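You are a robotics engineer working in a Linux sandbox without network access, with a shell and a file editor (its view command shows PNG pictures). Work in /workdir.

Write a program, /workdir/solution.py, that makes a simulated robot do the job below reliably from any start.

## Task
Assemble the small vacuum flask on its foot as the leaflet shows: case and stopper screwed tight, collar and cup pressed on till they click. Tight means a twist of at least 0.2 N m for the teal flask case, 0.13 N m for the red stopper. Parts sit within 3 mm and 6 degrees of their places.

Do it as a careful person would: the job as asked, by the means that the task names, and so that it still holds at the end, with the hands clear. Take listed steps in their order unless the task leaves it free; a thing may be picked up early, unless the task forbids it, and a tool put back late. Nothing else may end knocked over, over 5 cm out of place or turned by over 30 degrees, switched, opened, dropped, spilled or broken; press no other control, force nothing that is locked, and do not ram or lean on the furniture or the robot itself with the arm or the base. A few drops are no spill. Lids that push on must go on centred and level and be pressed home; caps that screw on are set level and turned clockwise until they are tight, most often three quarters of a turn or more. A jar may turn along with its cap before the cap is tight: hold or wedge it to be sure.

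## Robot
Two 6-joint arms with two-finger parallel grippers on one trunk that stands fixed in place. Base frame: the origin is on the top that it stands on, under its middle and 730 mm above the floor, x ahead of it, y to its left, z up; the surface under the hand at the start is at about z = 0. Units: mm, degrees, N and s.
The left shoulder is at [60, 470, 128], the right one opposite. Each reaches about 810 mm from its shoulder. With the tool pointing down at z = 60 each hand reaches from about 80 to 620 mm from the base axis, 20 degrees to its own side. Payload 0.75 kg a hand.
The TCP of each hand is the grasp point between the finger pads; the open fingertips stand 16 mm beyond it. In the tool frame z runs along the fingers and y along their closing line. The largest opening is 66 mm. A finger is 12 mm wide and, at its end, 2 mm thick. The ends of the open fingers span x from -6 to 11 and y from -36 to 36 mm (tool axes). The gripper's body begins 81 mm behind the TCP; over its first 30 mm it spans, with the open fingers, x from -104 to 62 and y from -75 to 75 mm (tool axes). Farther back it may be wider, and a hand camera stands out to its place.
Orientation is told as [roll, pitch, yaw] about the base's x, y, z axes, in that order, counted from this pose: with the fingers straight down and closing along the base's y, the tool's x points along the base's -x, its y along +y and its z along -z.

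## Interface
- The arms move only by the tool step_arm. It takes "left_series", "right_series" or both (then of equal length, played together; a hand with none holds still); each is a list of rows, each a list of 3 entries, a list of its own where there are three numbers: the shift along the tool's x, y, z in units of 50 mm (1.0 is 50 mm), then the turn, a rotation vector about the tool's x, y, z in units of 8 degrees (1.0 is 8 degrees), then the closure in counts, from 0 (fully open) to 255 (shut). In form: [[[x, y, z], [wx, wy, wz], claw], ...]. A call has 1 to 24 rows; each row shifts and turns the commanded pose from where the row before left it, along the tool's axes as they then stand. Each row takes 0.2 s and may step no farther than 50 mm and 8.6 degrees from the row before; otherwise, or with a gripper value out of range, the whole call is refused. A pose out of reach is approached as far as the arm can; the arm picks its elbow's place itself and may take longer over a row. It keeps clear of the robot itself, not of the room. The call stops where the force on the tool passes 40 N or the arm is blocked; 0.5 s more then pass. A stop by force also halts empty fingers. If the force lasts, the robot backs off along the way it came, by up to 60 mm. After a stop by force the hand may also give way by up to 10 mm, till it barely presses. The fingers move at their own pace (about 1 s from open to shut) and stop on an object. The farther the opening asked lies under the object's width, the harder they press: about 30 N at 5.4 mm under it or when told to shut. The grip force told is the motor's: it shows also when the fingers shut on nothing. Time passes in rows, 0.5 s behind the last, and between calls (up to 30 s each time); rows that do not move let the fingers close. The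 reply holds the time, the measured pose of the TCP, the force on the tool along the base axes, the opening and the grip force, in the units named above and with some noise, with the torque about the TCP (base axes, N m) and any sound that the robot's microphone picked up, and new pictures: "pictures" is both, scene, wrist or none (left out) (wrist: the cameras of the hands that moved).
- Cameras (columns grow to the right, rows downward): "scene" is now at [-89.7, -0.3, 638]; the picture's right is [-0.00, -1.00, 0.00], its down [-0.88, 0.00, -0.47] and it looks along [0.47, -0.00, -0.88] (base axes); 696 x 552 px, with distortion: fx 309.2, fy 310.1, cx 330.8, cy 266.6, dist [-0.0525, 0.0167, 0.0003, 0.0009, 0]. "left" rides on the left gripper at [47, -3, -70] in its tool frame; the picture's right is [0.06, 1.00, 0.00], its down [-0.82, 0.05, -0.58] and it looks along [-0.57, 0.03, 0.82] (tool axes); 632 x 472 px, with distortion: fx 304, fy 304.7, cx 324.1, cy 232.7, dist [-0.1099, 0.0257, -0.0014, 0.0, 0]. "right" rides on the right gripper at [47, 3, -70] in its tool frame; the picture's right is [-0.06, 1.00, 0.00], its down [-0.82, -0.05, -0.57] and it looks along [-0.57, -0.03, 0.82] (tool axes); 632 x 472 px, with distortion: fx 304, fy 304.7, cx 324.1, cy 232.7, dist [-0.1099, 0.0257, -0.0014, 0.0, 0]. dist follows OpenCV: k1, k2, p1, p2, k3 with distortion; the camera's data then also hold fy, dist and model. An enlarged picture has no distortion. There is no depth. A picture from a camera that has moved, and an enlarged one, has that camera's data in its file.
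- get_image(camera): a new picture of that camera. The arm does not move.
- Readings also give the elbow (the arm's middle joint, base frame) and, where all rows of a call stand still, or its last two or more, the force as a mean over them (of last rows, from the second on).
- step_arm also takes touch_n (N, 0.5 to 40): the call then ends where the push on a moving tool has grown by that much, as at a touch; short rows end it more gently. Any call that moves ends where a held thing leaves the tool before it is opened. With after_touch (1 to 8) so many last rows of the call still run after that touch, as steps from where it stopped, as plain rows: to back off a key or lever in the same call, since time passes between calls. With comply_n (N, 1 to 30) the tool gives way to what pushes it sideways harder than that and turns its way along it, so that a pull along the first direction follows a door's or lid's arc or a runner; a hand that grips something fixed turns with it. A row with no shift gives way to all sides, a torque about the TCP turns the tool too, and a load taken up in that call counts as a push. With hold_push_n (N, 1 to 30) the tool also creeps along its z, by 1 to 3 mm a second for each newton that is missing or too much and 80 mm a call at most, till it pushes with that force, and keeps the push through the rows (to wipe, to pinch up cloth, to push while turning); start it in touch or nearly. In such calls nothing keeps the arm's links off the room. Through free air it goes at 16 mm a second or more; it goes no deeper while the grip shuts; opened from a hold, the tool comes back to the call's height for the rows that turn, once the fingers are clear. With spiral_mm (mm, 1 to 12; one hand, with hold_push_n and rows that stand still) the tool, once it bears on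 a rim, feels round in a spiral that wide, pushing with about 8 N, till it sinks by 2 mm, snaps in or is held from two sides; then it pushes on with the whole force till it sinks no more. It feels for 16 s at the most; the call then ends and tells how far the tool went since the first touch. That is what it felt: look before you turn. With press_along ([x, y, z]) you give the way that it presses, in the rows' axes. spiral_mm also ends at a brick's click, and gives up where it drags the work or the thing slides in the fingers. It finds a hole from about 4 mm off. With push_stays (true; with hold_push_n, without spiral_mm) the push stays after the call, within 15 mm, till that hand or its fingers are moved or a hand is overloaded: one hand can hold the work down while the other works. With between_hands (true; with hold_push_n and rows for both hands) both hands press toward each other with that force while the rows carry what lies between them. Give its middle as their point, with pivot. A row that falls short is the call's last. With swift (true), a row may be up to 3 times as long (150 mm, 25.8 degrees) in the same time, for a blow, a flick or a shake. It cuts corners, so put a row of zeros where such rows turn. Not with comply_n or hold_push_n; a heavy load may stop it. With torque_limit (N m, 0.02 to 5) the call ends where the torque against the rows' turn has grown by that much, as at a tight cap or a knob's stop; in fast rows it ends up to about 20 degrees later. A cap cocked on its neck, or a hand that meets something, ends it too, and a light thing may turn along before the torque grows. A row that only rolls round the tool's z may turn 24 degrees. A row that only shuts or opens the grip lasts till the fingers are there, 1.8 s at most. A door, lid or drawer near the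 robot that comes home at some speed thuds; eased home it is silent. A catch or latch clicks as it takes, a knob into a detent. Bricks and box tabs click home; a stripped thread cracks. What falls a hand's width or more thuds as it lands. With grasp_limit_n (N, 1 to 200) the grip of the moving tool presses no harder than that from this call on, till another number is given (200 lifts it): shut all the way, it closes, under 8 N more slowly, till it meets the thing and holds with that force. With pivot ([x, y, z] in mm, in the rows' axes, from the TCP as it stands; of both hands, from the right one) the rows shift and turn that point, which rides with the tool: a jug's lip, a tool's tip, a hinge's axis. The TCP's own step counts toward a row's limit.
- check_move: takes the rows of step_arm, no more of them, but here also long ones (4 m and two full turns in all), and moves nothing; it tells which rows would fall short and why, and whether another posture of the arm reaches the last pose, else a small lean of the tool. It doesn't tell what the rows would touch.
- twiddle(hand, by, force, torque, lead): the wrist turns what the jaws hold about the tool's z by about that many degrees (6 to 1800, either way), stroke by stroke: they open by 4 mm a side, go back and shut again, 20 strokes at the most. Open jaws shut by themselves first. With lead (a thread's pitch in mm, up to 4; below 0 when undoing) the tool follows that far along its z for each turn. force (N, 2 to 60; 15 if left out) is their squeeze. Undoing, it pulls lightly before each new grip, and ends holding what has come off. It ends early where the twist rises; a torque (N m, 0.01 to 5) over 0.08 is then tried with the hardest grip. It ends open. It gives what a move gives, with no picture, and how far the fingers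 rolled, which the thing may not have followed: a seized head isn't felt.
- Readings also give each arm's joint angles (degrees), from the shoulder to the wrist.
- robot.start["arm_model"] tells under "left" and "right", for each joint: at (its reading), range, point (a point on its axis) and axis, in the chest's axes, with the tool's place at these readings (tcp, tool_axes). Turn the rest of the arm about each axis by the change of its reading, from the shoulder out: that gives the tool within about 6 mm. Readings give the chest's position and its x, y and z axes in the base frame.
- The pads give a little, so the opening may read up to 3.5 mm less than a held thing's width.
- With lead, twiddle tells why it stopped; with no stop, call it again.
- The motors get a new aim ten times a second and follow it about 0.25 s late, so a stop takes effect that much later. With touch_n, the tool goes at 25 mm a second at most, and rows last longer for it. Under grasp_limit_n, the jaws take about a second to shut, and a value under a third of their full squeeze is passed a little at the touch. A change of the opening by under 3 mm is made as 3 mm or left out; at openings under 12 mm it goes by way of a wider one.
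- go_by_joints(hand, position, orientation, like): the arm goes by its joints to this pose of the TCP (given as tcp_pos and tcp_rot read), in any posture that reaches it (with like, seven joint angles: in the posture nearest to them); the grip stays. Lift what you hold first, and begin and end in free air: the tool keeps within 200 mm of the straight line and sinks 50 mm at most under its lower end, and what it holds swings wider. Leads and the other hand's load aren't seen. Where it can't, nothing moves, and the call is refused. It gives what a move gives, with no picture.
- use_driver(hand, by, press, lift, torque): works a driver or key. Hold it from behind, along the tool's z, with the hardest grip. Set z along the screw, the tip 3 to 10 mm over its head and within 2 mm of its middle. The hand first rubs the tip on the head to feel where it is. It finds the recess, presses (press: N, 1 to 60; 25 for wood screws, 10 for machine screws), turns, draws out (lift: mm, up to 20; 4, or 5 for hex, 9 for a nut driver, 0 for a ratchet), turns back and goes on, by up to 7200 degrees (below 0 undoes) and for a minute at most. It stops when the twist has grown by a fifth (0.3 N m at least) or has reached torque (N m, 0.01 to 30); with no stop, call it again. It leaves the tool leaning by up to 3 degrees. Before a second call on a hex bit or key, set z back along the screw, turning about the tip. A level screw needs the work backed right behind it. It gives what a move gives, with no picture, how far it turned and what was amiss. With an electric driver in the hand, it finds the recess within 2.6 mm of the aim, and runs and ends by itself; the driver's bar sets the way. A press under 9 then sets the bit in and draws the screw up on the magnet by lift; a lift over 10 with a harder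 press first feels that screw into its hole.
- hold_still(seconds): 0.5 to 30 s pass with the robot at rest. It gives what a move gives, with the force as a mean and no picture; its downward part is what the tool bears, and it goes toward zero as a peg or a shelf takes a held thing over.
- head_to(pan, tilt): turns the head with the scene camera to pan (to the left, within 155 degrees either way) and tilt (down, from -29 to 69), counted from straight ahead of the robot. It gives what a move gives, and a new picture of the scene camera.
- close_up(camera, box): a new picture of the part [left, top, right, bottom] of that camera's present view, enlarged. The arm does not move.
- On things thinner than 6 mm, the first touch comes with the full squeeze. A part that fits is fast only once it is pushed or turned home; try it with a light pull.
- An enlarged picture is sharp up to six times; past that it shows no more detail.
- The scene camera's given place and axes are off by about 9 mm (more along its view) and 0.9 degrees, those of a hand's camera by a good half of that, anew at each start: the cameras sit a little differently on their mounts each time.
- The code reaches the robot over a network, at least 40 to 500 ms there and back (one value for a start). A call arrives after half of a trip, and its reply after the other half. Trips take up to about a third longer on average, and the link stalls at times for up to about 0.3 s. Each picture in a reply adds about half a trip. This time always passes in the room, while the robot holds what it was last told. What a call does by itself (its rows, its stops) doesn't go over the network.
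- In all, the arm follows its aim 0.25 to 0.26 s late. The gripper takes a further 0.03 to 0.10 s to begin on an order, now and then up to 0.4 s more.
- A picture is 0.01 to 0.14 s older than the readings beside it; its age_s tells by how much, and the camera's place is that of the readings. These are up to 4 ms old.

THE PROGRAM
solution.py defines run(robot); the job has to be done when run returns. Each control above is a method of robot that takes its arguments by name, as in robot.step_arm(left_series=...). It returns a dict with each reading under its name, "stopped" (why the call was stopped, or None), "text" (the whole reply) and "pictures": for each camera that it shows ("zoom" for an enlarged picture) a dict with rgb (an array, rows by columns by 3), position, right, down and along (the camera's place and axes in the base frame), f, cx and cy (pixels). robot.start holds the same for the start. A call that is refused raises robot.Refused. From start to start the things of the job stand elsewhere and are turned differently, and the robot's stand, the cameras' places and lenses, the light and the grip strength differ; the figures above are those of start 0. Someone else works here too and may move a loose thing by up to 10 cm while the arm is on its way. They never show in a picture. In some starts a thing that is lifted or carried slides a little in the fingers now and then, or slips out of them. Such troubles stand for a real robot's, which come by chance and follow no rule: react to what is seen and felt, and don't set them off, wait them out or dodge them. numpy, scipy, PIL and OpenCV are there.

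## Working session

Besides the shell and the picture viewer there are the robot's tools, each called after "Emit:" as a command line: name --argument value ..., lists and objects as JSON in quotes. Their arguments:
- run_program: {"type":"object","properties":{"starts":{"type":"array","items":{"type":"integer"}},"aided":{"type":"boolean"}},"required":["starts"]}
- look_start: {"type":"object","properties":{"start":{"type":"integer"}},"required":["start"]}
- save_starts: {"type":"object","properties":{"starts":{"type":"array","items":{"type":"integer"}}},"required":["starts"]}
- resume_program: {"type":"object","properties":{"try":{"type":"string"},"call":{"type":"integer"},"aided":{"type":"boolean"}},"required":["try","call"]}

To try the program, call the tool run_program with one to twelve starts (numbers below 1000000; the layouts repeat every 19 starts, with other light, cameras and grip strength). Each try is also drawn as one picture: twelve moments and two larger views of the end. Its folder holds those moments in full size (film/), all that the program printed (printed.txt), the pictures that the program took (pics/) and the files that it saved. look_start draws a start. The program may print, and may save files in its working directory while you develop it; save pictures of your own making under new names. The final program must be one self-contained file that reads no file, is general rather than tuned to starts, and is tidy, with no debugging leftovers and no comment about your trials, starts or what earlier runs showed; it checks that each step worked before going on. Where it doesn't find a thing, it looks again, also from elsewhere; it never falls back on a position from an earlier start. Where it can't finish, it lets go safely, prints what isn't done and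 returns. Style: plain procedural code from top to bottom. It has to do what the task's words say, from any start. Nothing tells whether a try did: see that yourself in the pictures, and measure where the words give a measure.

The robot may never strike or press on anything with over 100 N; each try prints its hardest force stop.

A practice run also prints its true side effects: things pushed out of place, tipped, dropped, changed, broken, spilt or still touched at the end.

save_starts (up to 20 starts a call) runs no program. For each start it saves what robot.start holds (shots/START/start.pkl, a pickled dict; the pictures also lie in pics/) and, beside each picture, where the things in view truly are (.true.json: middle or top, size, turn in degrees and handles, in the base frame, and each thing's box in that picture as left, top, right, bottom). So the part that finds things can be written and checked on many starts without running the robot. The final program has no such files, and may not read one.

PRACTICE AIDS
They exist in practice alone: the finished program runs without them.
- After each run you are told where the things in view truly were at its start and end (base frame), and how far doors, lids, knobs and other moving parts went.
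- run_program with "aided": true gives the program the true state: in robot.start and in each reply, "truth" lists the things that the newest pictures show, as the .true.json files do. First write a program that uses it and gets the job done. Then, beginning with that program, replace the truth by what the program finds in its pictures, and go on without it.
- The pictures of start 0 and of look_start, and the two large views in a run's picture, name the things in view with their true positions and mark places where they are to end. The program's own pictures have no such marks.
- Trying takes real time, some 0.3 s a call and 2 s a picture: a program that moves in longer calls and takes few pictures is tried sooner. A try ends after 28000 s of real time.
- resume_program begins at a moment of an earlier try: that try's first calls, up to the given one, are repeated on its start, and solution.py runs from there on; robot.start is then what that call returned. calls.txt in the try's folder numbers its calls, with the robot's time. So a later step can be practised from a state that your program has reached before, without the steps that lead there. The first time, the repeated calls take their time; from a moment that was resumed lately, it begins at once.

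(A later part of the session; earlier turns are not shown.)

```bash
cd /workdir; cat src/10_geometry.py src/20_estimate.py; ls src
```

```text
"""Assemble the small vacuum flask on its foot.

Everything is measured by matching the outlines of known shapes to the edges in the
pictures. One Kalman filter holds the poses of the parts, the places of the cameras and
the errors of both arms, so every picture also refines the calibration.

Units are mm and degrees. A pose is a 4 x 4 matrix in the base frame. A part's own frame
has its origin in the middle of its lower end and z along its axis, as it sits in the flask.
"""
import warnings
from contextlib import suppress
from copy import copy, deepcopy
from functools import lru_cache
from itertools import chain, islice, product
from types import SimpleNamespace

import cv2
import numpy as np
from numpy.linalg import inv, norm
from scipy.optimize import minimize
from scipy.sparse.csgraph import dijkstra
from scipy.spatial.transform import Rotation

HANDS = ("left", "right")
PARTS = ("cushion", "liner", "ring", "seal", "case", "collar", "stopper", "cup")
SOFT = ("cushion", "seal")
LONG = ("liner", "case")

# Sections (radius, height) of the round things, counter-clockwise.
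PROFILE = {
    "foot": [(0, 5), (33.5, 5), (33.5, 17.2), (24.95, 17.2), (24.95, 26.6), (21.85, 26.6),
             (20.6, 25.3), (20.6, 16.5), (0, 16.5)],
    "stand": [(0, 0), (31, 0), (31, 42), (24.5, 42), (24.5, 15), (0, 15)],
    "cushion": [(6.9, 0), (18.5, 0), (20, 1.5), (20, 18), (19, 19), (11, 19), (6.9, 15)],
    "liner": [(0, 0), (2.3, 0), (5, 6), (5.8, 13.5), (17, 13.5), (21.3, 16.5), (23.5, 22),
              (23.5, 117), (22, 120.3), (15.6, 128), (14.6, 130.5), (14.6, 151), (12, 151),
              (12, 130), (0, 130)],
    "ring": [(21, 0), (25.5, 0), (25.5, 9), (23, 13), (15.55, 13), (15.55, 5.1)],
    "seal": [(15.7, 0), (19, 0), (19, 10), (18, 11), (11.5, 11), (11.5, 8.3), (15.7, 8.3)],
    "case": [(27, 0), (29.5, 0), (29.5, 147), (26, 147), (26, 157), (22.45, 157),
             (22.45, 176), (17, 176), (17, 157), (27, 144)],
    "collar": [(12.9, 0), (16.05, 0), (16.05, 11), (23, 11), (24.5, 21), (14.9, 21),
               (12.9, 19)],
    "stopper": [(0, 0), (12, 0), (12, 13), (18.5, 13), (18.5, 28), (17.5, 29), (0, 29)],
    "cup": [(27, 0), (29.5, 0), (29.5, 40.7), (24, 58), (0, 58), (0, 55), (22, 55),
            (27, 40.7)],
}
RADIUS = {name: max(r for r, z in section) for name, section in PROFILE.items()}
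HEIGHT = {name: max(z for r, z in section) for name, section in PROFILE.items()}

# The tilts at which a thing can rest on the table; at the first it is laid out.
RESTS = {"foot": (0,), "stand": (0,), "cushion": (0, 180, 90), "liner": (90, 180),
         "ring": (0, 180, 90), "seal": (0, 180, 90), "case": (90, 0, 180),
         "collar": (0, 180, 57.7, 85), "stopper": (0, 180, 63.4, 90), "cup": (0, 180, 90, 105)}

# For each part: what it goes on, its height over the table when it is home, and how much
# higher it is when it rests there loosely and when the two first meet.
SEAT = {"cushion": ("foot", 17.3, 0, 9.3), "liner": ("cushion", 23, 0, 13.5),
        "ring": ("liner", 145.5, 0, 28.5), "seal": ("liner", 166.3, 0, 8),
        "case": ("foot", 18, 8, 160), "collar": ("case", 183, 1.3, 11),
        "stopper": ("collar", 189.5, 10, 14.5), "cup": ("collar", 166, 1.5, 53)}

# The plate under the foot and its four clamps, as (low corner, high corner).
PLATE = np.array([[(-50, -55, 0), (50, 55, 5)],
                  [(33.2, -12, 5), (44, 12, 14.2)], [(-44, -12, 5), (-33.2, 12, 14.2)],
                  [(-12, 33.2, 5), (12, 44, 14.2)], [(-12, -44, 5), (12, -33.2, 14.2)]])
# The next workplace on the table, which is not ours to touch, as boxes from the foot.
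NEXT_DOOR = np.array([[(-100, 570, 0), (220, 1000, 60)], [(220, 560, 0), (500, 1000, 270)]])


# ---------------------------------------------------------------- poses

def frame(place=(0, 0, 0), turn=(0, 0, 0)):
    """The pose with this position and rotation vector."""
    pose = np.eye(4)
    pose[:3, :3] = cv2.Rodrigues(np.radians(np.array(turn, float)))[0]
    pose[:3, 3] = place
    return pose


def nudged(pose, step):
    """The pose after a shift and a turn along its own axes."""
    return pose @ frame(step[:3], step[3:])


def gap(start, end):
    """The shift and turn, along the first pose's axes, that lead to the second."""
    step = inv(start) @ end
    return np.r_[step[:3, 3], Rotation.from_matrix(step[:3, :3]).as_rotvec(degrees=True)]


def apply(pose, points):
    return np.asarray(points, float) @ pose[:3, :3].T + pose[:3, 3]


def box_corners(box):
    return list(product(*box.T))


def lifted(pose, height):
    return frame((0, 0, height)) @ pose


def spun(pose, turn):
    return pose @ frame(turn=(0, 0, turn))


def angle(a, b):
    return np.degrees(np.arccos(np.clip(np.dot(a, b) / (norm(a) * norm(b)), -1, 1)))


def tilt_of(pose):
    return angle(pose[:3, 2], (0, 0, 1))


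# ---------------------------------------------------------------- the arms

SHOULDER = {"left": np.array([60.0, 470, 128]), "right": np.array([60.0, -470, 128])}
JOINT_SIGN = {"left": np.array([-1, 1, 1, -1, 1, -1]), "right": np.ones(6)}
JOINT_AXIS = np.eye(3)[[2, 1, 1, 0, 1, 0]]
JOINT_STEP = np.array([(0, 0, 0), (0, 0, 0), (59.55, 0, 300), (300, 0, 0), (0, 0, 0), (0, 0, 0)])
# The camera's post with its socket, and the arms' sockets, as (one end, other end, radius).
TRUNK = [((0, 0, 0), (0, 0, 10), 58), ((0, 0, 10), (0, 0, 55), 45),
         ((0, 0, 55), (-120, 0, 450), 24),
         ((60, 470, 0), (60, 470, 15), 115), ((60, -470, 0), (60, -470, 15), 115),
         ((60, 470, 15), (60, 470, 150), 75), ((60, -470, 15), (60, -470, 150), 75)]
REACH = 597
FLANGE = frame((199.8, 0, 0), (0, 90, 0))
DOWN = frame(turn=(0, 180, 0))

# A finger's cross-sections (z, least x, most x, thickness), and the gripper's body as boxes.
FINGER = np.array([(16.5, -1, 8.5, 2), (6, -5.5, 10.5, 8), (-12, -12, 13, 16), (-45, -20, 20, 26),
                   (-81, -25, 25, 32)])
PALM = np.array([[(-35, -75, -111), (35, 75, -81)], [(-104, -35, -140), (0, 35, -85)],
                 [(-40, -35, -200), (40, 35, -111)], [(35, -25, -105), (62, 25, -65)]])

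# Midway between the fingertips.
PAD = np.array([3.3, 0, 16])

# The joint ranges in use: they keep the elbows off the trunk and the room beside the table.
JOINT_LOW = np.array([-40, -28, 17, -150, 12, -171])
JOINT_HIGH = np.array([75.5, 66, 170, 150, 122, 171])


def link_poses(hand, joints):
    """The poses of the six joints and of the tool."""
    pose, poses = frame(SHOULDER[hand]), []
    turns = JOINT_SIGN[hand] * joints - [0, 0, 90, 0, 0, 0]
    for step, axis, turn in zip(JOINT_STEP, JOINT_AXIS, turns):
        pose = pose @ frame(step, axis * turn)
        poses.append(pose)
    return poses + [pose @ FLANGE]


def joints_for(hand, tool):
    """The joint angles that put the tool there; the arm stretches toward what is too far."""
    wrist = tool[:3, 3] - FLANGE[0, 3] * tool[:3, 2] - SHOULDER[hand]
    upper, fore, far = norm(JOINT_STEP[2]), JOINT_STEP[3, 0], norm(wrist)
    at_shoulder, at_elbow = np.degrees(np.arccos(np.clip(
        [(upper ** 2 + far ** 2 - fore ** 2) / (2 * upper * far),
         (upper ** 2 + fore ** 2 - far ** 2) / (2 * upper * fore)], -1, 1)))
    crank = angle(JOINT_STEP[2], (0, 0, 1))
    waist = np.degrees(np.arctan2(wrist[1], wrist[0]))
    shoulder = angle(wrist, (0, 0, 1)) - at_shoulder - crank
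    elbow = 180 - at_elbow + crank
    forearm = frame(turn=(0, 0, waist)) @ frame(turn=(0, shoulder + elbow - 90, 0))
    rest = forearm[:3, :3].T @ tool[:3, :3] @ FLANGE[:3, :3].T
    roll, bend, spin = np.degrees([np.arctan2(rest[1, 0], -rest[2, 0]),
                                   np.arccos(np.clip(rest[0, 0], -1, 1)),
                                   np.arctan2(rest[0, 1], rest[0, 2])])
    return JOINT_SIGN[hand] * np.array([waist, shoulder, elbow, roll, bend, spin])


def backed(hand, tool, distance):
    """The tool drawn back along its fingers, leaning toward the shoulder if the arm is too short."""
    tool = tool @ frame((0, 0, -distance))
    for _ in range(12):
        shoulder = apply(inv(tool), SHOULDER[hand])
        if norm(shoulder + [0, 0, FLANGE[0, 3]]) < REACH:
            break
        tool = tool @ frame(turn=np.cross(shoulder, (0, 0, 1)) / norm(shoulder[:2]))
    return tool


def joint_loads(hand, joints):
    """The pull of gravity on each joint, in units of roughly the forearm's."""
    poses = link_poses(hand, joints)
    masses = ((2, 0.3, poses[2][:3, 3]), (3, 0.7, poses[3][:3, 3]),
              (6, 0.5, apply(poses[6], (-20, 0, 0))))
    loads = np.zeros(6)
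    for j in range(6):
        axis = poses[j][:3, :3] @ JOINT_AXIS[j] * JOINT_SIGN[hand][j]
        arm = sum(mass * (place - poses[j][:3, 3]) for link, mass, place in masses if link > j)
        loads[j] = (axis[1] * arm[0] - axis[0] * arm[1]) / 300
    return loads


def joint_errors(hand, joints, errors):
    """How far the true joint angles lie from those read: offsets, flex and a local rest."""
    return errors[:6] + errors[6:12] * joint_loads(hand, joints) + errors[12:]


def hand_boxes(opening):
    """The gripper as boxes in the tool frame: eight for the fingers, then its body."""
    fingers = []
    for (far, *_), (near, x0, x1, thick) in zip(FINGER, FINGER[1:]):
        fingers += [[(x0, opening / 2, near), (x1, opening / 2 + thick, far)],
                    [(x0, -opening / 2 - thick, near), (x1, -opening / 2, far)]]
    return np.r_[fingers, PALM]


def leaning(tilt, heading=0):
    """A tool pointing down, then tilted toward the heading; above 0 its camera goes under."""
    return frame(turn=(0, 0, heading)) @ frame(turn=(0, -tilt, 0)) @ DOWN


# ---------------------------------------------------------------- the estimate

ARM_ERRORS = np.r_[np.zeros(6), 0, 0.45, -0.6, 2.5, 2, 0, np.zeros(6)]
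ARM_DOUBT = np.r_[2, 2, 2, 4, 2, 2, 0, 0.3, 0.5, 1.2, 1, 0, 0.04, 0.04, 0.05, 0.12, 0.1, 0.1]


def new_job(robot):
    """All that is known: readings, poses with their parents, and their joint covariance."""
    job = SimpleNamespace(
        robot=robot, slot={}, pose={}, parent={}, tool={}, joints={}, opening={}, aim={},
        claw={hand: 0 for hand in HANDS}, errors={hand: ARM_ERRORS.copy() for hand in HANDS},
        lens={}, tiles=[], leaflet=None, calibrated=[], done=[], last={}, upset={}, failed=[],
        grasp=None, held_width=0, clicks=0)
    size = 0
    for name in HANDS + ("left camera", "right camera", "scene camera", *PROFILE):
        count = len(ARM_ERRORS) if name in HANDS else 6
        job.slot[name] = np.arange(size, size + count)
        size += count
    job.cover = np.zeros((size, size))
    take_readings(job, robot.start)
    for hand in HANDS:
        doubt_arm(job, hand)
        mount = inv(job.tool[hand]) @ camera_pose(robot.start["pictures"][hand])
        put(job, hand + " camera", hand, mount, [4.5, 4.5, 4.5, 0.6, 0.6, 0.6])
        job.aim[hand] = None
    return job


def doubt_arm(job, hand):
    """Take an arm's errors to be as uncertain as before any picture."""
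    job.cover[job.slot[hand]] = job.cover[:, job.slot[hand]] = 0
    job.cover[job.slot[hand], job.slot[hand]] = ARM_DOUBT ** 2


def imagined(job):
    """A copy of what is known, to try something out on."""
    return SimpleNamespace(**{key: value if key in ("robot", "reply", "lens") else deepcopy(value)
                              for key, value in vars(job).items()})


def camera_pose(picture):
    pose = frame(picture["position"])
    axes = np.column_stack([picture["right"], picture["down"], picture["along"]])
    pose[:3, :3] = Rotation.from_matrix(axes).as_matrix()
    return pose


def take_readings(job, reply):
    """Note where the arms are; their local errors are forgotten as far as they have moved."""
    for hand in HANDS:
        tool = frame(reply[hand + "_tcp_pos"])
        turn = Rotation.from_euler("xyz", reply[hand + "_tcp_rot"], degrees=True)
        tool[:3, :3] = turn.as_matrix() @ DOWN[:3, :3]
        joints = joints_for(hand, tool)
        keep = np.exp(-(norm(joints - job.joints.get(hand, joints)) / 50) ** 1.5)
        local = job.slot[hand][12:]
        job.errors[hand][12:] *= keep
        job.cover[local] *= keep
        job.cover[:, local] *= keep
        job.cover[local, local] += (1 - keep ** 2) * ARM_DOUBT[12:] ** 2
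        job.tool[hand], job.joints[hand] = tool, joints
        job.opening[hand] = reply[hand + "_opening"]
    job.reply = reply


def put(job, name, parent, pose, doubt):
    """Believe that a thing is at this pose on its parent, give or take the doubt."""
    job.pose[name], job.parent[name] = pose, parent
    job.cover[job.slot[name]] = job.cover[:, job.slot[name]] = 0
    loosen(job, name, doubt)


def last_place(job, name):
    return middle(name, where(job, name)) if name in job.pose else job.last.get(name)


def forget(job, name):
    job.last[name] = last_place(job, name)
    del job.pose[name], job.parent[name]


def lose(job, part):
    """Note that a part may now lie anywhere and any way up, and how its axis last stood."""
    job.upset[part] = where(job, part)[:3, 2]
    forget(job, part)
    if part in job.done:
        job.done.remove(part)


def load_of(job, hand):
    return next((part for part in PARTS if job.parent.get(part) == hand), None)


def loosen(job, name, doubt):
    """Allow for shifts and turns of this size.

    A part in a hand moves about the pads, a loose one about its middle along the table's
    axes, and anything else about its own origin.
    """
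    pose = about = job.pose[name]
    if name in PROFILE and job.parent[name] in HANDS:
        about = frame(PAD / 2)
    elif name in PROFILE and job.parent[name] is None:
        about = frame(middle(name, pose))
    between = inv(pose) @ about
    turn, root = between[:3, :3], np.zeros((6, 6))
    root[:3, :3] = root[3:, 3:] = turn
    root[:3, 3:] = np.radians(np.cross(between[:3, 3], turn.T).T)
    job.cover[np.ix_(job.slot[name], job.slot[name])] += root * np.square(doubt) @ root.T


def middle(name, pose):
    return apply(pose, (0, 0, HEIGHT[name] / 2))


def upright(name, pose):
    """The pose of a thing that stands straight, with its top in the same place."""
    return frame(apply(pose, (0, 0, HEIGHT[name])) - [0, 0, HEIGHT[name]])


def tool_at(job, hand, joints, change=0):
    """The true pose of the tool when the joints read so."""
    return link_poses(hand, joints + joint_errors(hand, joints, job.errors[hand] + change))[6]


def reading_for(job, hand, tool):
    """What the joints have to read for the tool to be truly there."""
    joints = joints_for(hand, tool)
    return joints - joint_errors(hand, joints, job.errors[hand])


def where(job, name, change=None):
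    """A thing's pose in the base frame, optionally after a change of the estimate."""
    if name is None:
        return np.eye(4)
    own = np.zeros(len(job.slot[name])) if change is None else change[job.slot[name]]
    if name in HANDS:
        return tool_at(job, name, job.joints[name], own)
    return where(job, job.parent[name], change) @ nudged(job.pose[name], own)


def relation(job, viewer, name):
    """A thing's pose as seen from another, and how that depends on the estimate."""
    pose = inv(where(job, viewer)) @ where(job, name)
    slope = np.zeros((6, len(job.cover)))
    for link in (viewer, name):
        while link is not None:
            for i in job.slot[link]:
                if job.cover[i, i] > 0:
                    change = np.zeros(len(job.cover))
                    change[i] = 0.01
                    moved = inv(where(job, viewer, change)) @ where(job, name, change)
                    slope[:, i] = gap(pose, moved) / 0.01
            link = job.parent.get(link)
    return pose, slope


def seat_of(job, part):
    """Where a part belongs: upright, and centred on what it goes on."""
    under, home, _, _ = SEAT[part]
    x, y, _ = apply(where(job, under), (0, 0, HEIGHT[under]))
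    return frame((x, y, home))


def stacked(job):
    """The parts that are on the stack, whether made fast or not, from the top down."""
    return [part for part in PARTS[::-1] if job.parent.get(part) in ("foot", *PARTS)]


def put_in_seat(job, part, height):
    under = SEAT[part][0]
    pose = inv(where(job, under)) @ lifted(seat_of(job, part), height)
    put(job, part, under, pose, [0.7, 0.7, 1, 1, 1, 0.1])


def absorb(job, fit):
    """Correct the whole estimate by what the match of one outline has shown."""
    before = fit.slope @ job.cover @ fit.slope.T + fit.shape_doubt
    after = inv(inv(before) + fit.weight)
    gain = job.cover @ fit.slope.T @ inv(before)
    change = gain @ after @ fit.pull
    job.cover -= gain @ (before - after) @ gain.T
    job.cover = (job.cover + job.cover.T) / 2
    for hand in HANDS:
        job.errors[hand] += change[job.slot[hand]]
    for name in job.pose:
        job.pose[name] = nudged(job.pose[name], change[job.slot[name]])


10_geometry.py
20_estimate.py
30_outline.py
40_find.py
50_motion.py
60_plan.py
70_look.py
80_steps.py
```

```bash
cd /workdir; cat src/30_outline.py src/40_find.py
```

```text
# ---------------------------------------------------------------- outlines

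# The edges of an open finger that its camera sees, with y counted from the pad.
FINGER_EDGES = np.array([[(8.5, 0, 16), (-1, -0.1, 15.8)], [(-1, -0.1, 15.8), (-11.7, 2.9, -12.6)],
                         [(8.3, 1.9, 17.2), (10.2, 7.85, 5.8)]])


def behind_round(section, points, eye):
    """Which points a solid of revolution hides from the eye, all in the solid's frame."""
    a = np.array(section, float)
    b = np.roll(a, -1, 0)
    px, py, pz = points.T[:, :, None]
    dx, dy, dz = (eye - points).T[:, :, None]
    flat = a[:, 1] == b[:, 1]
    with np.errstate(all="ignore"):
        t = (a[flat, 1] - pz) / dz
        r = np.hypot(px + t * dx, py + t * dy)
        hidden = ((t > 0) & (t < 1) & ((r - a[flat, 0]) * (r - b[flat, 0]) < 0)).any(1)
        a, b = a[~flat], b[~flat]
        taper = (b[:, 0] - a[:, 0]) / (b[:, 1] - a[:, 1])
        r = a[:, 0] + taper * (pz - a[:, 1])
        square, linear = dx * dx + dy * dy - (taper * dz) ** 2, px * dx + py * dy - r * taper * dz
        root = np.sqrt(linear ** 2 - square * (px * px + py * py - r * r))
        for t in ((-linear - root) / square, (-linear + root) / square):
            z = pz + t * dz
            hidden |= ((t > 0) & (t < 1) & ((z - a[:, 1]) * (z - b[:, 1]) < 0)).any(1)
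    return hidden


def behind_boxes(boxes, points, eye):
    """Which points these boxes hide from the eye."""
    t = (boxes - points[:, None, None]) / (eye - points + 1e-9)[:, None, None]
    enter, leave = t.min(2).max(2), t.max(2).min(2)
    return ((enter < leave) & (leave > 0) & (enter < 1)).any(1)


def round_edges(section, eye, spacing):
    """Points and tangents of the rims and silhouettes of a solid of revolution."""
    a = np.array(section, float)
    run = np.roll(a, -1, 0) - a
    normal = run[:, ::-1] * [1, -1] / norm(run, axis=1)[:, None]
    far, facing = np.hypot(eye[0], eye[1]), np.arctan2(eye[1], eye[0])
    rows = []
    for i, (r, z) in enumerate(a):
        if r > 0:
            turn = np.linspace(0, 2 * np.pi, int(2 * np.pi * r / spacing) + 4, endpoint=False)
            below, above = [n[0] * (far * np.cos(turn - facing) - r) + n[1] * (eye[2] - z) > 0
                            for n in (normal[i - 1], normal[i])]
            sharp = normal[i - 1] @ normal[i] < 0.75
            out = normal[i - 1] + normal[i]
            rows += [(t, r, 0, z, 0, 1, 0, out[0], 0, out[1])
                     for t in turn[(below != above) | (below & sharp)]]
        if normal[i, 0] > 0.05:
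            reach = r - normal[i, 1] * (eye[2] - z) / normal[i, 0]
            if abs(reach) < far:
                count = max(1, int(norm(run[i]) / spacing))
                rows += [(facing + side * np.arccos(reach / far), r + u * run[i, 0], 0,
                          z + u * run[i, 1], run[i, 0], 0, run[i, 1], normal[i, 0], 0, normal[i, 1])
                         for side in (-1, 1) for u in (np.arange(count) + 0.5) / count]
    rows = np.array(rows)
    turn = Rotation.from_rotvec(rows[:, :1] * [0, 0, 1])
    points, tangents, outward = (turn.apply(rows[:, k:k + 3]) for k in (1, 4, 7))
    seen = ~behind_round(section, points + 0.15 * outward, eye)
    return points[seen], tangents[seen] / norm(tangents[seen], axis=1)[:, None]


def straight_edges(lines, spacing):
    points, tangents = [], []
    for start, end in lines:
        count = int(norm(end - start) / spacing)
        points += [start + (end - start) * (k + 1) / (count + 1) for k in range(count)]
        tangents += [(end - start) / norm(end - start)] * count
    return np.array(points), np.array(tangents)


def foot_edges(eye):
    """The level edges of the plate, its clamps and the foot's eight flats, and the boss."""
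    corners = np.pi / 8 + np.pi / 4 * np.arange(8)
    loops = [np.c_[35.72 * np.cos(corners), 35.72 * np.sin(corners), np.full(8, z)] for z in (5, 17.3)]
    loops += [np.array([(x0, y0, z), (x1, y0, z), (x1, y1, z), (x0, y1, z)])
              for (x0, y0, low), (x1, y1, high) in PLATE for z in (low, high)]
    points, tangents = straight_edges(
        [line for loop in loops for line in zip(loop, np.roll(loop, -1, 0))], 3)
    sight = (eye - points) / norm(eye - points, axis=1)[:, None]
    seen = ~behind_boxes(PLATE, points + 0.1 * sight, eye)
    seen &= ~behind_round(PROFILE["foot"], points + 0.8 * sight, eye)
    rims, along = round_edges(PROFILE["foot"], eye, 3)
    boss = rims[:, 2] > 26
    return np.r_[points[seen], rims[boss]], np.r_[tangents[seen], along[boss]]


def visible_edges(job, viewer, name, poses=None):
    """The edges of a thing, in its frame, that nothing known hides from a camera."""
    poses = poses or {other: where(job, other) for other in (*HANDS, *job.pose)}
    eye = (inv(poses[name]) @ poses[viewer])[:3, 3]
    if name in HANDS:
        finger = FINGER_EDGES + [0, job.opening[name] / 2, 0]
        return straight_edges(np.r_[finger, finger * [1, -1, 1]], 0.7)
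    if name == "foot":
        points, tangents = foot_edges(eye)
    else:
        points, tangents = round_edges(PROFILE[name], eye, 2.5 if name in LONG else 1.5)
    seen = np.ones(len(points), bool)
    for other in poses:
        into = inv(poses[other])
        there, origin = apply(into @ poses[name], points), (into @ poses[viewer])[:3, 3]
        if other in HANDS:
            boxes = hand_boxes(job.opening[other])
            seen &= ~behind_boxes(boxes[:8] if viewer.startswith(other) else boxes, there, origin)
        elif other in PROFILE and other != name:
            seen &= ~behind_round(PROFILE[other], there + 0.3 * (origin - there) / norm(eye), origin)
    return points[seen], tangents[seen]


# ---------------------------------------------------------------- matching outlines to pictures

# The share of an outline that has to meet edges; what mirrors or glares shows fewer of its own.
LEAST_SHARE = {"liner": 0.35, "cup": 0.45}


def prepared(picture, viewer):
    """A picture with what the matching needs: even noise, and edge directions."""
    smooth = cv2.GaussianBlur(16 * np.sqrt(picture["rgb"].astype(np.float32) + 8), (0, 0), 1)
    across, down = (cv2.Sobel(smooth, cv2.CV_32F, *order) / 8 for order in ((1, 0), (0, 1)))
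    doubled = np.dstack([(across ** 2 - down ** 2).sum(2), (2 * across * down).sum(2)])
    power = norm(doubled, axis=2)
    grain = max(0.5, np.sqrt(np.median(power)))
    ridges = cv2.GaussianBlur(doubled / (power + 12 * grain ** 2)[..., None], (0, 0), 1.5)
    return dict(picture, viewer=viewer, size=np.array(power.shape[::-1]), smooth=smooth,
                ridges=ridges, grain=grain)


def project(picture, points):
    """The pixels of points that are given in the camera's frame."""
    depth = np.maximum(points[..., 2], 1e-3)
    x, y = points[..., 0] / depth, points[..., 1] / depth
    k1, k2, p1, p2 = picture.get("dist", np.zeros(4))[:4]
    r2 = np.minimum(x * x + y * y, 3)
    swell = 1 + k1 * r2 + k2 * r2 * r2
    x, y = (x * swell + 2 * p1 * x * y + p2 * (r2 + 2 * x * x),
            y * swell + 2 * p2 * x * y + p1 * (r2 + 2 * y * y))
    return np.stack([picture["cx"] + picture["f"] * x,
                     picture["cy"] + picture.get("fy", picture["f"]) * y], -1)


def in_picture(picture, pose, points, margin=5):
    local = apply(pose, points)
    pixels = project(picture, local)
    inside = (pixels > margin) & (pixels < picture["size"] - margin)
    return inside.all(-1) & (local[..., 2] > 0.5 * norm(local, axis=-1))


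def drawn(picture, pose, points, tangents):
    """Pixels and normals of an outline, and how the pixels follow a step of its pose."""
    pixels = project(picture, apply(pose, points))
    by_shift = np.stack([project(picture, apply(pose, points + 0.01 * axis)) - pixels
                         for axis in np.eye(3)], -1) / 0.01
    along = (by_shift @ tangents[..., None])[..., 0]
    normals = along[:, ::-1] * [1, -1] / (norm(along, axis=1)[:, None] + 1e-9)
    by_turn = np.radians(np.cross(points[:, None], by_shift))
    return pixels, normals, np.concatenate([by_shift, by_turn], -1)


def nearest_edges(picture, pixels, normals, reach):
    """How far along each normal the likeliest edge lies, and whether there is one."""
    steps = np.arange(-reach - 2, reach + 3)
    section = 0
    for beside in (-2, 0, 2):
        at = (pixels + beside * normals[:, ::-1] * [1, -1])[:, None]
        at = (at + steps[:, None] * normals[:, None]).astype(np.float32)
        section = section + cv2.remap(picture["smooth"], at, None, cv2.INTER_LINEAR,
                                      borderMode=cv2.BORDER_REPLICATE) / 3
    rise = norm(section[:, 2:] - section[:, :-2], axis=2) / 2 / picture["grain"]
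    inner, steps = rise[:, 1:-1], steps[2:-2]
    peak = (inner >= rise[:, :-2]) & (inner > rise[:, 2:]) & (inner > 1.8)
    worth = peak * np.log1p(inner) * np.exp(-(steps / reach) ** 2)
    best, row = worth.argmax(1), np.arange(len(pixels))
    left, top, right = rise[row, best], rise[row, best + 1], rise[row, best + 2]
    fine = np.clip(0.5 * (left - right) / (left - 2 * top + right - 1e-9), -0.5, 0.5)
    return steps[best] + fine, worth[row, best] > 0


def rough_step(picture, pose, points, tangents, cover):
    """Search the whole range of likely poses for the one whose outline meets most edges."""
    pixels, normals, slope = drawn(picture, pose, points, tangents)
    size, axes = np.linalg.eigh(cover)
    root = axes * np.sqrt(size)
    slide = slope.mean(0) @ root
    warp = (normals[:, None] @ (slope @ root - slide))[:, 0]
    _, spread, ways = np.linalg.svd(warp / np.sqrt(len(points)), full_matrices=False)
    grids = [np.arange(-n, n + 1) * 2.5 / s for s in spread[:2] for n in [min(7, int(s * 1.2 + 0.5))]]
    drift = slide @ slide.T + np.eye(2)
    reach = int(min(110, 3.5 * np.sqrt(drift.diagonal().max())))
    shifts = np.mgrid[-reach:reach + 1, -reach:reach + 1][::-1].transpose(1, 2, 0)
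    unlikely = (shifts @ inv(drift) * shifts).sum(-1)
    first, second = np.pad(picture["ridges"].transpose(2, 0, 1), [(0, 0)] + [(reach, reach)] * 2)
    every = slice(None, None, max(1, len(points) // 120))
    best = -np.inf, pixels
    for amounts in product(*grids):
        trial = nudged(pose, root @ (amounts @ ways[:2]))
        moved, normals, _ = drawn(picture, trial, points, tangents)
        moved += pixels.mean(0) - moved.mean(0)
        corners = np.clip(moved[every].round(), 0, picture["size"] - 1)
        score = np.zeros(unlikely.shape, np.float32)
        for (u, v), (a, b) in zip(corners.astype(int), normals[every].tolist()):
            window = slice(v, v + 2 * reach + 1), slice(u, u + 2 * reach + 1)
            score += (a * a - b * b) * first[window] + 2 * a * b * second[window]
        score = score / len(corners) - 0.004 * (unlikely + np.dot(amounts, amounts))
        if score.max() > best[0]:
            best = score.max(), moved + shifts.reshape(-1, 2)[score.argmax()]
    step = np.zeros(6)
    for _ in range(3):
        pixels, _, slope = drawn(picture, nudged(pose, step), points, tangents)
        slope = slope.reshape(-1, 6)
        wanted = slope.T @ ((best[1] - pixels).ravel() + slope @ step)
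        step = np.linalg.solve(slope.T @ slope + 4 * len(points) * inv(cover) / 10, wanted)
    return step


def match(job, picture, name):
    """Fit a thing's outline to a picture. Gives the share of it that met edges, among others."""
    viewer = picture["viewer"]
    pose, slope = relation(job, viewer, name)
    sight = inv(pose)[:3, 3]
    shape_doubt = np.diag([0.1, 0.1, 0.1, 0.05, 0.05, 0.05]) ** 2
    size_doubt = 0.7 if name in SOFT and job.parent[name] in HANDS else 0.1
    shape_doubt[:3, :3] += np.outer(sight, sight) * (size_doubt / RADIUS.get(name, 20)) ** 2
    before = slope @ job.cover @ slope.T + shape_doubt
    fit = SimpleNamespace(slope=slope, shape_doubt=shape_doubt, step=np.zeros(6),
                          share=0.0, count=0, surprise=0.0, pose=where(job, name))
    poses = {other: where(job, other) for other in (*HANDS, *job.pose)}
    for reach in (None, 4, 3, 3, 2, 2):
        if reach in (None, 4):
            poses[name] = poses[viewer] @ nudged(pose, fit.step)
            points, tangents = visible_edges(job, viewer, name, poses)
            inside = in_picture(picture, nudged(pose, fit.step), points)
            points, tangents = points[inside], tangents[inside]
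            if len(points) < 20:
                return fit
        if reach is None:
            fit.step = rough_step(picture, pose, points, tangents, before)
            continue
        pixels, normals, by_step = drawn(picture, nudged(pose, fit.step), points, tangents)
        rows = (normals[:, None] @ by_step)[:, 0]
        offset, found = nearest_edges(picture, pixels, normals, reach)
        offset += rows @ fit.step
        for _ in range(4):
            miss = offset - rows @ fit.step
            weight = found / (1 + (miss / (0.25 * reach)) ** 2) * 100 / len(points)
            fit.weight, fit.pull = rows.T @ (rows * weight[:, None]), rows.T @ (weight * offset)
            fit.step = np.linalg.solve(fit.weight + inv(before), fit.pull)
    fit.share, fit.count = np.mean(found & (abs(miss) < 1)), len(points)
    fit.surprise = np.sqrt(fit.step @ inv(before) @ fit.step)
    fit.pose = poses[viewer] @ nudged(pose, fit.step)
    return fit


def measure(job, picture, name):
    """Match a thing and, where the match is good and believable, take it into the estimate."""
    fit = match(job, picture, name)
    good = fit.share >= LEAST_SHARE.get(name, 0.5) and fit.surprise < 6
    if good:
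        absorb(job, fit)
    return good


def track(job, picture, name, doubt):
    """Measure a thing that may have shifted this much, if a shift explains the picture better."""
    trial = imagined(job)
    loosen(trial, name, doubt)
    shifted, unmoved = match(trial, picture, name), match(job, picture, name)
    if (shifted.share - unmoved.share) * shifted.count > 12:
        if not measure(trial, picture, name):
            return False
        vars(job).update(vars(trial))
        return True
    return measure(job, picture, name)


# ---------------------------------------------------------------- finding things on the table

# Colours as ranges of log(red / green), log(blue / green) and log(green), less the table's.
COLOUR = {
    "case": [(-2, -0.25), (-1, 1), (-1, 2)],
    "foot": [(-2, -0.25), (-1, 1), (-1, 2)],
    "stand": [(-0.25, -0.05), (-0.2, 0.16), (-1.5, 1)],
    "cup": [(-0.27, -0.04), (-0.3, 0.35), (-0.7, 2)],
    "liner": [(-2, -0.06), (-1, 1), (-2, 2)],
    "collar": [(-0.27, -0.04), (-0.3, 0.3), (-0.3, 2)],
    "seal": [(-0.27, -0.05), (0.07, 0.4), (-0.2, 2)],
    "cushion": [(-0.3, -0.06), (0.05, 0.4), (-3, -0.05)],
    "ring": [(0.15, 3), (-3, -0.15), (-2, 2)],
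    "stopper": [(0.2, 3), (-0.15, 1), (-2, 2)],
}
WORK_AREA = np.array([(-70, -560), (560, 560)])

# The leaflet's sloping face, from the middle of its lower edge.
LEAFLET = np.array([(0, -210, 0), (0, 210, 0), (96, 210, 265), (96, -210, 265)])


def table_grid(spacing):
    (x0, y0), (x1, y1) = WORK_AREA
    return np.mgrid[x0:x1:spacing, y0:y1:spacing, 0:1].reshape(3, -1).T.astype(float)


def sample(job, picture, values, points):
    """A map's values where these points of the room lie in the picture, 0.4 outside it."""
    local = apply(inv(where(job, picture["viewer"])), points)
    pixels = project(picture, local).reshape(-1, 2).round().astype(int)
    kept = np.clip(pixels, 0, np.array(values.shape[1::-1]) - 1)
    found = values[kept[:, 1], kept[:, 0]].astype(np.float32)
    found[(kept != pixels).any(1)] = 0.4
    return found.reshape(points.shape[:-1] + values.shape[2:])


def tints(job, picture):
    """Each pixel's colour relative to the table's."""
    red, green, blue = np.log(cv2.GaussianBlur(picture["rgb"], (0, 0), 1) + np.float32(6)).T
    tint = np.array([red - green, blue - green, green]).T
    spots = table_grid(15)
    spots = spots[in_picture(picture, inv(where(job, picture["viewer"])), spots)]
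    table = sample(job, picture, tint, spots)
    return tint - np.median(table[table[:, 0] >= np.median(table[:, 0])], axis=0)


def solid_points(name):
    """Points spread through a round thing's material."""
    section = np.array(PROFILE[name], np.float32)
    step = max(2, HEIGHT[name] / 16)
    inside = [(r, z) for r in np.arange(1, RADIUS[name] * (0.8 if name == "liner" else 1), 1.5)
              for z in np.arange(step / 2, HEIGHT[name], step)
              if cv2.pointPolygonTest(section, (r, z), False) > 0]
    r, z = np.array(inside)[np.linspace(0, len(inside) - 1, 90).astype(int)].T
    turn = 2.4 * np.arange(len(r))
    return np.c_[r * np.cos(turn), r * np.sin(turn), z]


@lru_cache(maxsize=None)
def hull_points(name):
    turn = np.linspace(0, 2 * np.pi, 16, endpoint=False)
    return np.array([(r * np.cos(t), r * np.sin(t), z) for r, z in PROFILE[name] for t in turn])


def blot(job, picture, mask, points):
    """Mark the convex area that these points of the room cover in the picture."""
    local = apply(inv(where(job, picture["viewer"])), points)
    local = local[local[:, 2] > 0.3 * norm(local, axis=1)]
    if len(local) > 2:
        cv2.fillConvexPoly(mask, cv2.convexHull(project(picture, local).astype(np.int32)), 1)


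def find_leaflet(job, picture, tint):
    """The leaflet's lower edge is where the wood ends along a line of its length."""
    pale = tint[..., 0] < -0.08
    along = np.linspace(-205, 205, 21)
    inside = np.array([(x, y, 0) for x in (4, 12) for y in along])
    outside = np.array([(-5, y, 0) for y in along] + [(5, y, 0) for y in (-230, -220, 220, 230)])
    places = np.mgrid[330:640:3, -300:300:10, 0:1].reshape(3, -1).T
    best = 0.4, None
    for turn in np.arange(-12, 13, 1.5):
        pose = frame(turn=(0, 0, turn))
        within, around = (sample(job, picture, pale, places[:, None] + apply(pose, points)).mean(1)
                          for points in (inside, outside))
        if (within - around).max() > best[0]:
            best = (within - around).max(), frame(places[(within - around).argmax()]) @ pose
    return best[1]


def on_table(name, tilt):
    """The pose of a thing that touches the table over the origin, its axis tilted so far."""
    if name == "foot":
        return np.eye(4)
    pose = frame(turn=(0, tilt, 0)) @ frame((0, 0, -HEIGHT[name] / 2))
    return lifted(pose, -apply(pose, hull_points(name))[:, 2].min())


def of_colour(tint, name):
    low, high = np.array(COLOUR[name]).T
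    return ((tint > low) & (tint < high)).all(-1)


def likely_poses(job, picture, coloured, name, rest):
    """The few poses in which a thing best fills a patch of its colour."""
    inside = apply(rest, solid_points(name))
    hull = apply(rest, hull_points(name))
    ways = np.array([(np.cos(t), np.sin(t), 0) for t in np.arange(20) * np.pi / 10])
    high = hull[:, 2].max()
    outside = hull[(hull @ ways.T).argmax(0)] * [1, 1, 0] + ways * (high / 2 + 4) + [0, 0, high / 2]
    places = table_grid(4)
    near = inside[norm(inside[:, :2], axis=1).argsort()[:40:4]]
    places = places[sample(job, picture, coloured, places[:, None] + near).mean(1) > 0.45]
    scored = []
    for turn in [0] if abs(rest[2, 2]) > 0.99 else range(0, 360, 10):
        pose = frame(turn=(0, 0, turn))
        within, around = (sample(job, picture, coloured, places[:, None] + apply(pose, points)).mean(1)
                          for points in (inside, outside))
        score = within - 0.5 * around
        scored += [(score[i], frame(places[i]) @ pose @ rest) for i in score.argsort()[-60:]]
    chosen = []
    for score, pose in sorted(scored, key=lambda entry: -entry[0]):
        if score > 0.4 and len(chosen) < 5 and not any(
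                norm(middle(name, pose) - middle(name, other)) < 20
                and angle(pose[:3, 2], other[:3, 2]) < 25 for other in chosen):
            chosen.append(pose)
    return chosen


def overlap(picture, view, coloured, name, pose):
    """How well the patch that a thing would fill in this pose agrees with its colour, up to 1."""
    rings = apply(pose, hull_points(name)).reshape(-1, 16, 3)
    if name == "liner":
        # Its sides mirror the table, and only a strip along its top shows as grey.
        spokes = rings - rings.mean(1, keepdims=True)
        rings = rings - 0.3 * spokes + norm(spokes, axis=2, keepdims=True) * [0, 0, 0.36]
    pixels = project(picture, apply(view, rings))
    low = np.clip(pixels.min((0, 1)) - 12, 0, picture["size"] - 1).astype(int)
    high = np.clip(pixels.max((0, 1)) + 12, 1, picture["size"]).astype(int)
    window = coloured[low[1]:high[1], low[0]:high[0]]
    patch = np.zeros(window.shape, np.uint8)
    corners = [np.roll(pixels - low, shift, (0, 1)) for shift in ((0, 0), (0, 1), (1, 1), (1, 0))]
    for facet in (8 * np.stack(corners, 2)).astype(np.int32).reshape(-1, 4, 2):
        cv2.fillConvexPoly(patch, facet, 1, shift=3)
    hits = patch[window == 1].sum()
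    return hits / ((window == 1).sum() + patch[window == 0].sum() + 0.1 * (patch.sum() - hits) + 1)


def best_overlap(job, picture, coloured, name, pose):
    """Shift and turn a thing on the table till it covers its colour best."""
    view, about = inv(where(job, picture["viewer"])), frame(middle(name, pose))
    turning = 0 if abs(pose[2, 2]) > 0.99 else 150 / HEIGHT[name]

    def moved(step):
        return about @ frame((*step[:2], 0), (0, 0, step[2] * turning)) @ inv(about) @ pose

    best = minimize(lambda step: -overlap(picture, view, coloured, name, moved(step)), np.zeros(3),
                    method="Nelder-Mead",
                    options=dict(initial_simplex=5 * np.eye(4, 3, -1), xatol=0.7, fatol=0.02))
    return -best.fun, moved(best.x)


def find(job, picture, coloured, name, tilts):
    """Search a whole picture for a thing by colour and outline, and note where it is."""
    best, last = (0, None), last_place(job, name)
    for tilt in tilts:
        for pose in likely_poses(job, picture, coloured, name, on_table(name, tilt)):
            score, pose = best_overlap(job, picture, coloured, name, pose)
            if last is not None:
                score -= max(0, norm((middle(name, pose) - last)[:2]) - 120) / 2000
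            trial = imagined(job)
            shift, turn = (1.2, 1) if name == "liner" else (3, 1 if name == "foot" else 6)
            put(trial, name, None, pose, [shift, shift, 0.1, 0.1, 0.1, turn])
            fit = match(trial, picture, name)
            believable = fit.share > max(LEAST_SHARE.get(name, 0.55), 1.15 - score)
            score += fit.share * (0.3 if name == "liner" else 1)
            if name in job.upset and abs(pose[2, 2]) < 0.1:
                score += 0.08 * pose[:3, 2] @ job.upset[name]
            if believable and score > best[0]:
                loosen(trial, name, [100, 100, 0, 0, 0, 0])
                absorb(trial, fit)
                best = score, trial
    if best[1] is not None:
        vars(job).update(vars(best[1]))
    return best[1] is not None


def search(job, picture, names):
    """Find these things in a picture, the large ones first."""
    tint = tints(job, picture)
    taken = np.zeros(tint.shape[:2], np.uint8)
    if job.leaflet is None:
        job.leaflet = find_leaflet(job, picture, tint)
    if job.leaflet is not None:
        blot(job, picture, taken, apply(job.leaflet, LEAFLET))
    for start, end, radius in TRUNK:
        blot(job, picture, taken, np.array([
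            np.add(point, (radius * np.cos(t), radius * np.sin(t), 0))
            for point in (start, end) for t in range(19)]))
    for name in sorted(COLOUR, key=lambda name: name in names):
        if name in names:
            coloured = np.where(taken, np.float32(0.3), of_colour(tint, name))
            if name in job.upset or not find(job, picture, coloured, name, RESTS[name][:1]):
                find(job, picture, coloured, name, RESTS[name])
        if name in job.pose:
            shape = hull_points(name)
            if name == "foot":
                shape = np.r_[shape, box_corners(PLATE[0])]
                for box in NEXT_DOOR:
                    blot(job, picture, taken, apply(where(job, name), box_corners(box)))
            blot(job, picture, taken, apply(where(job, name), shape))
```

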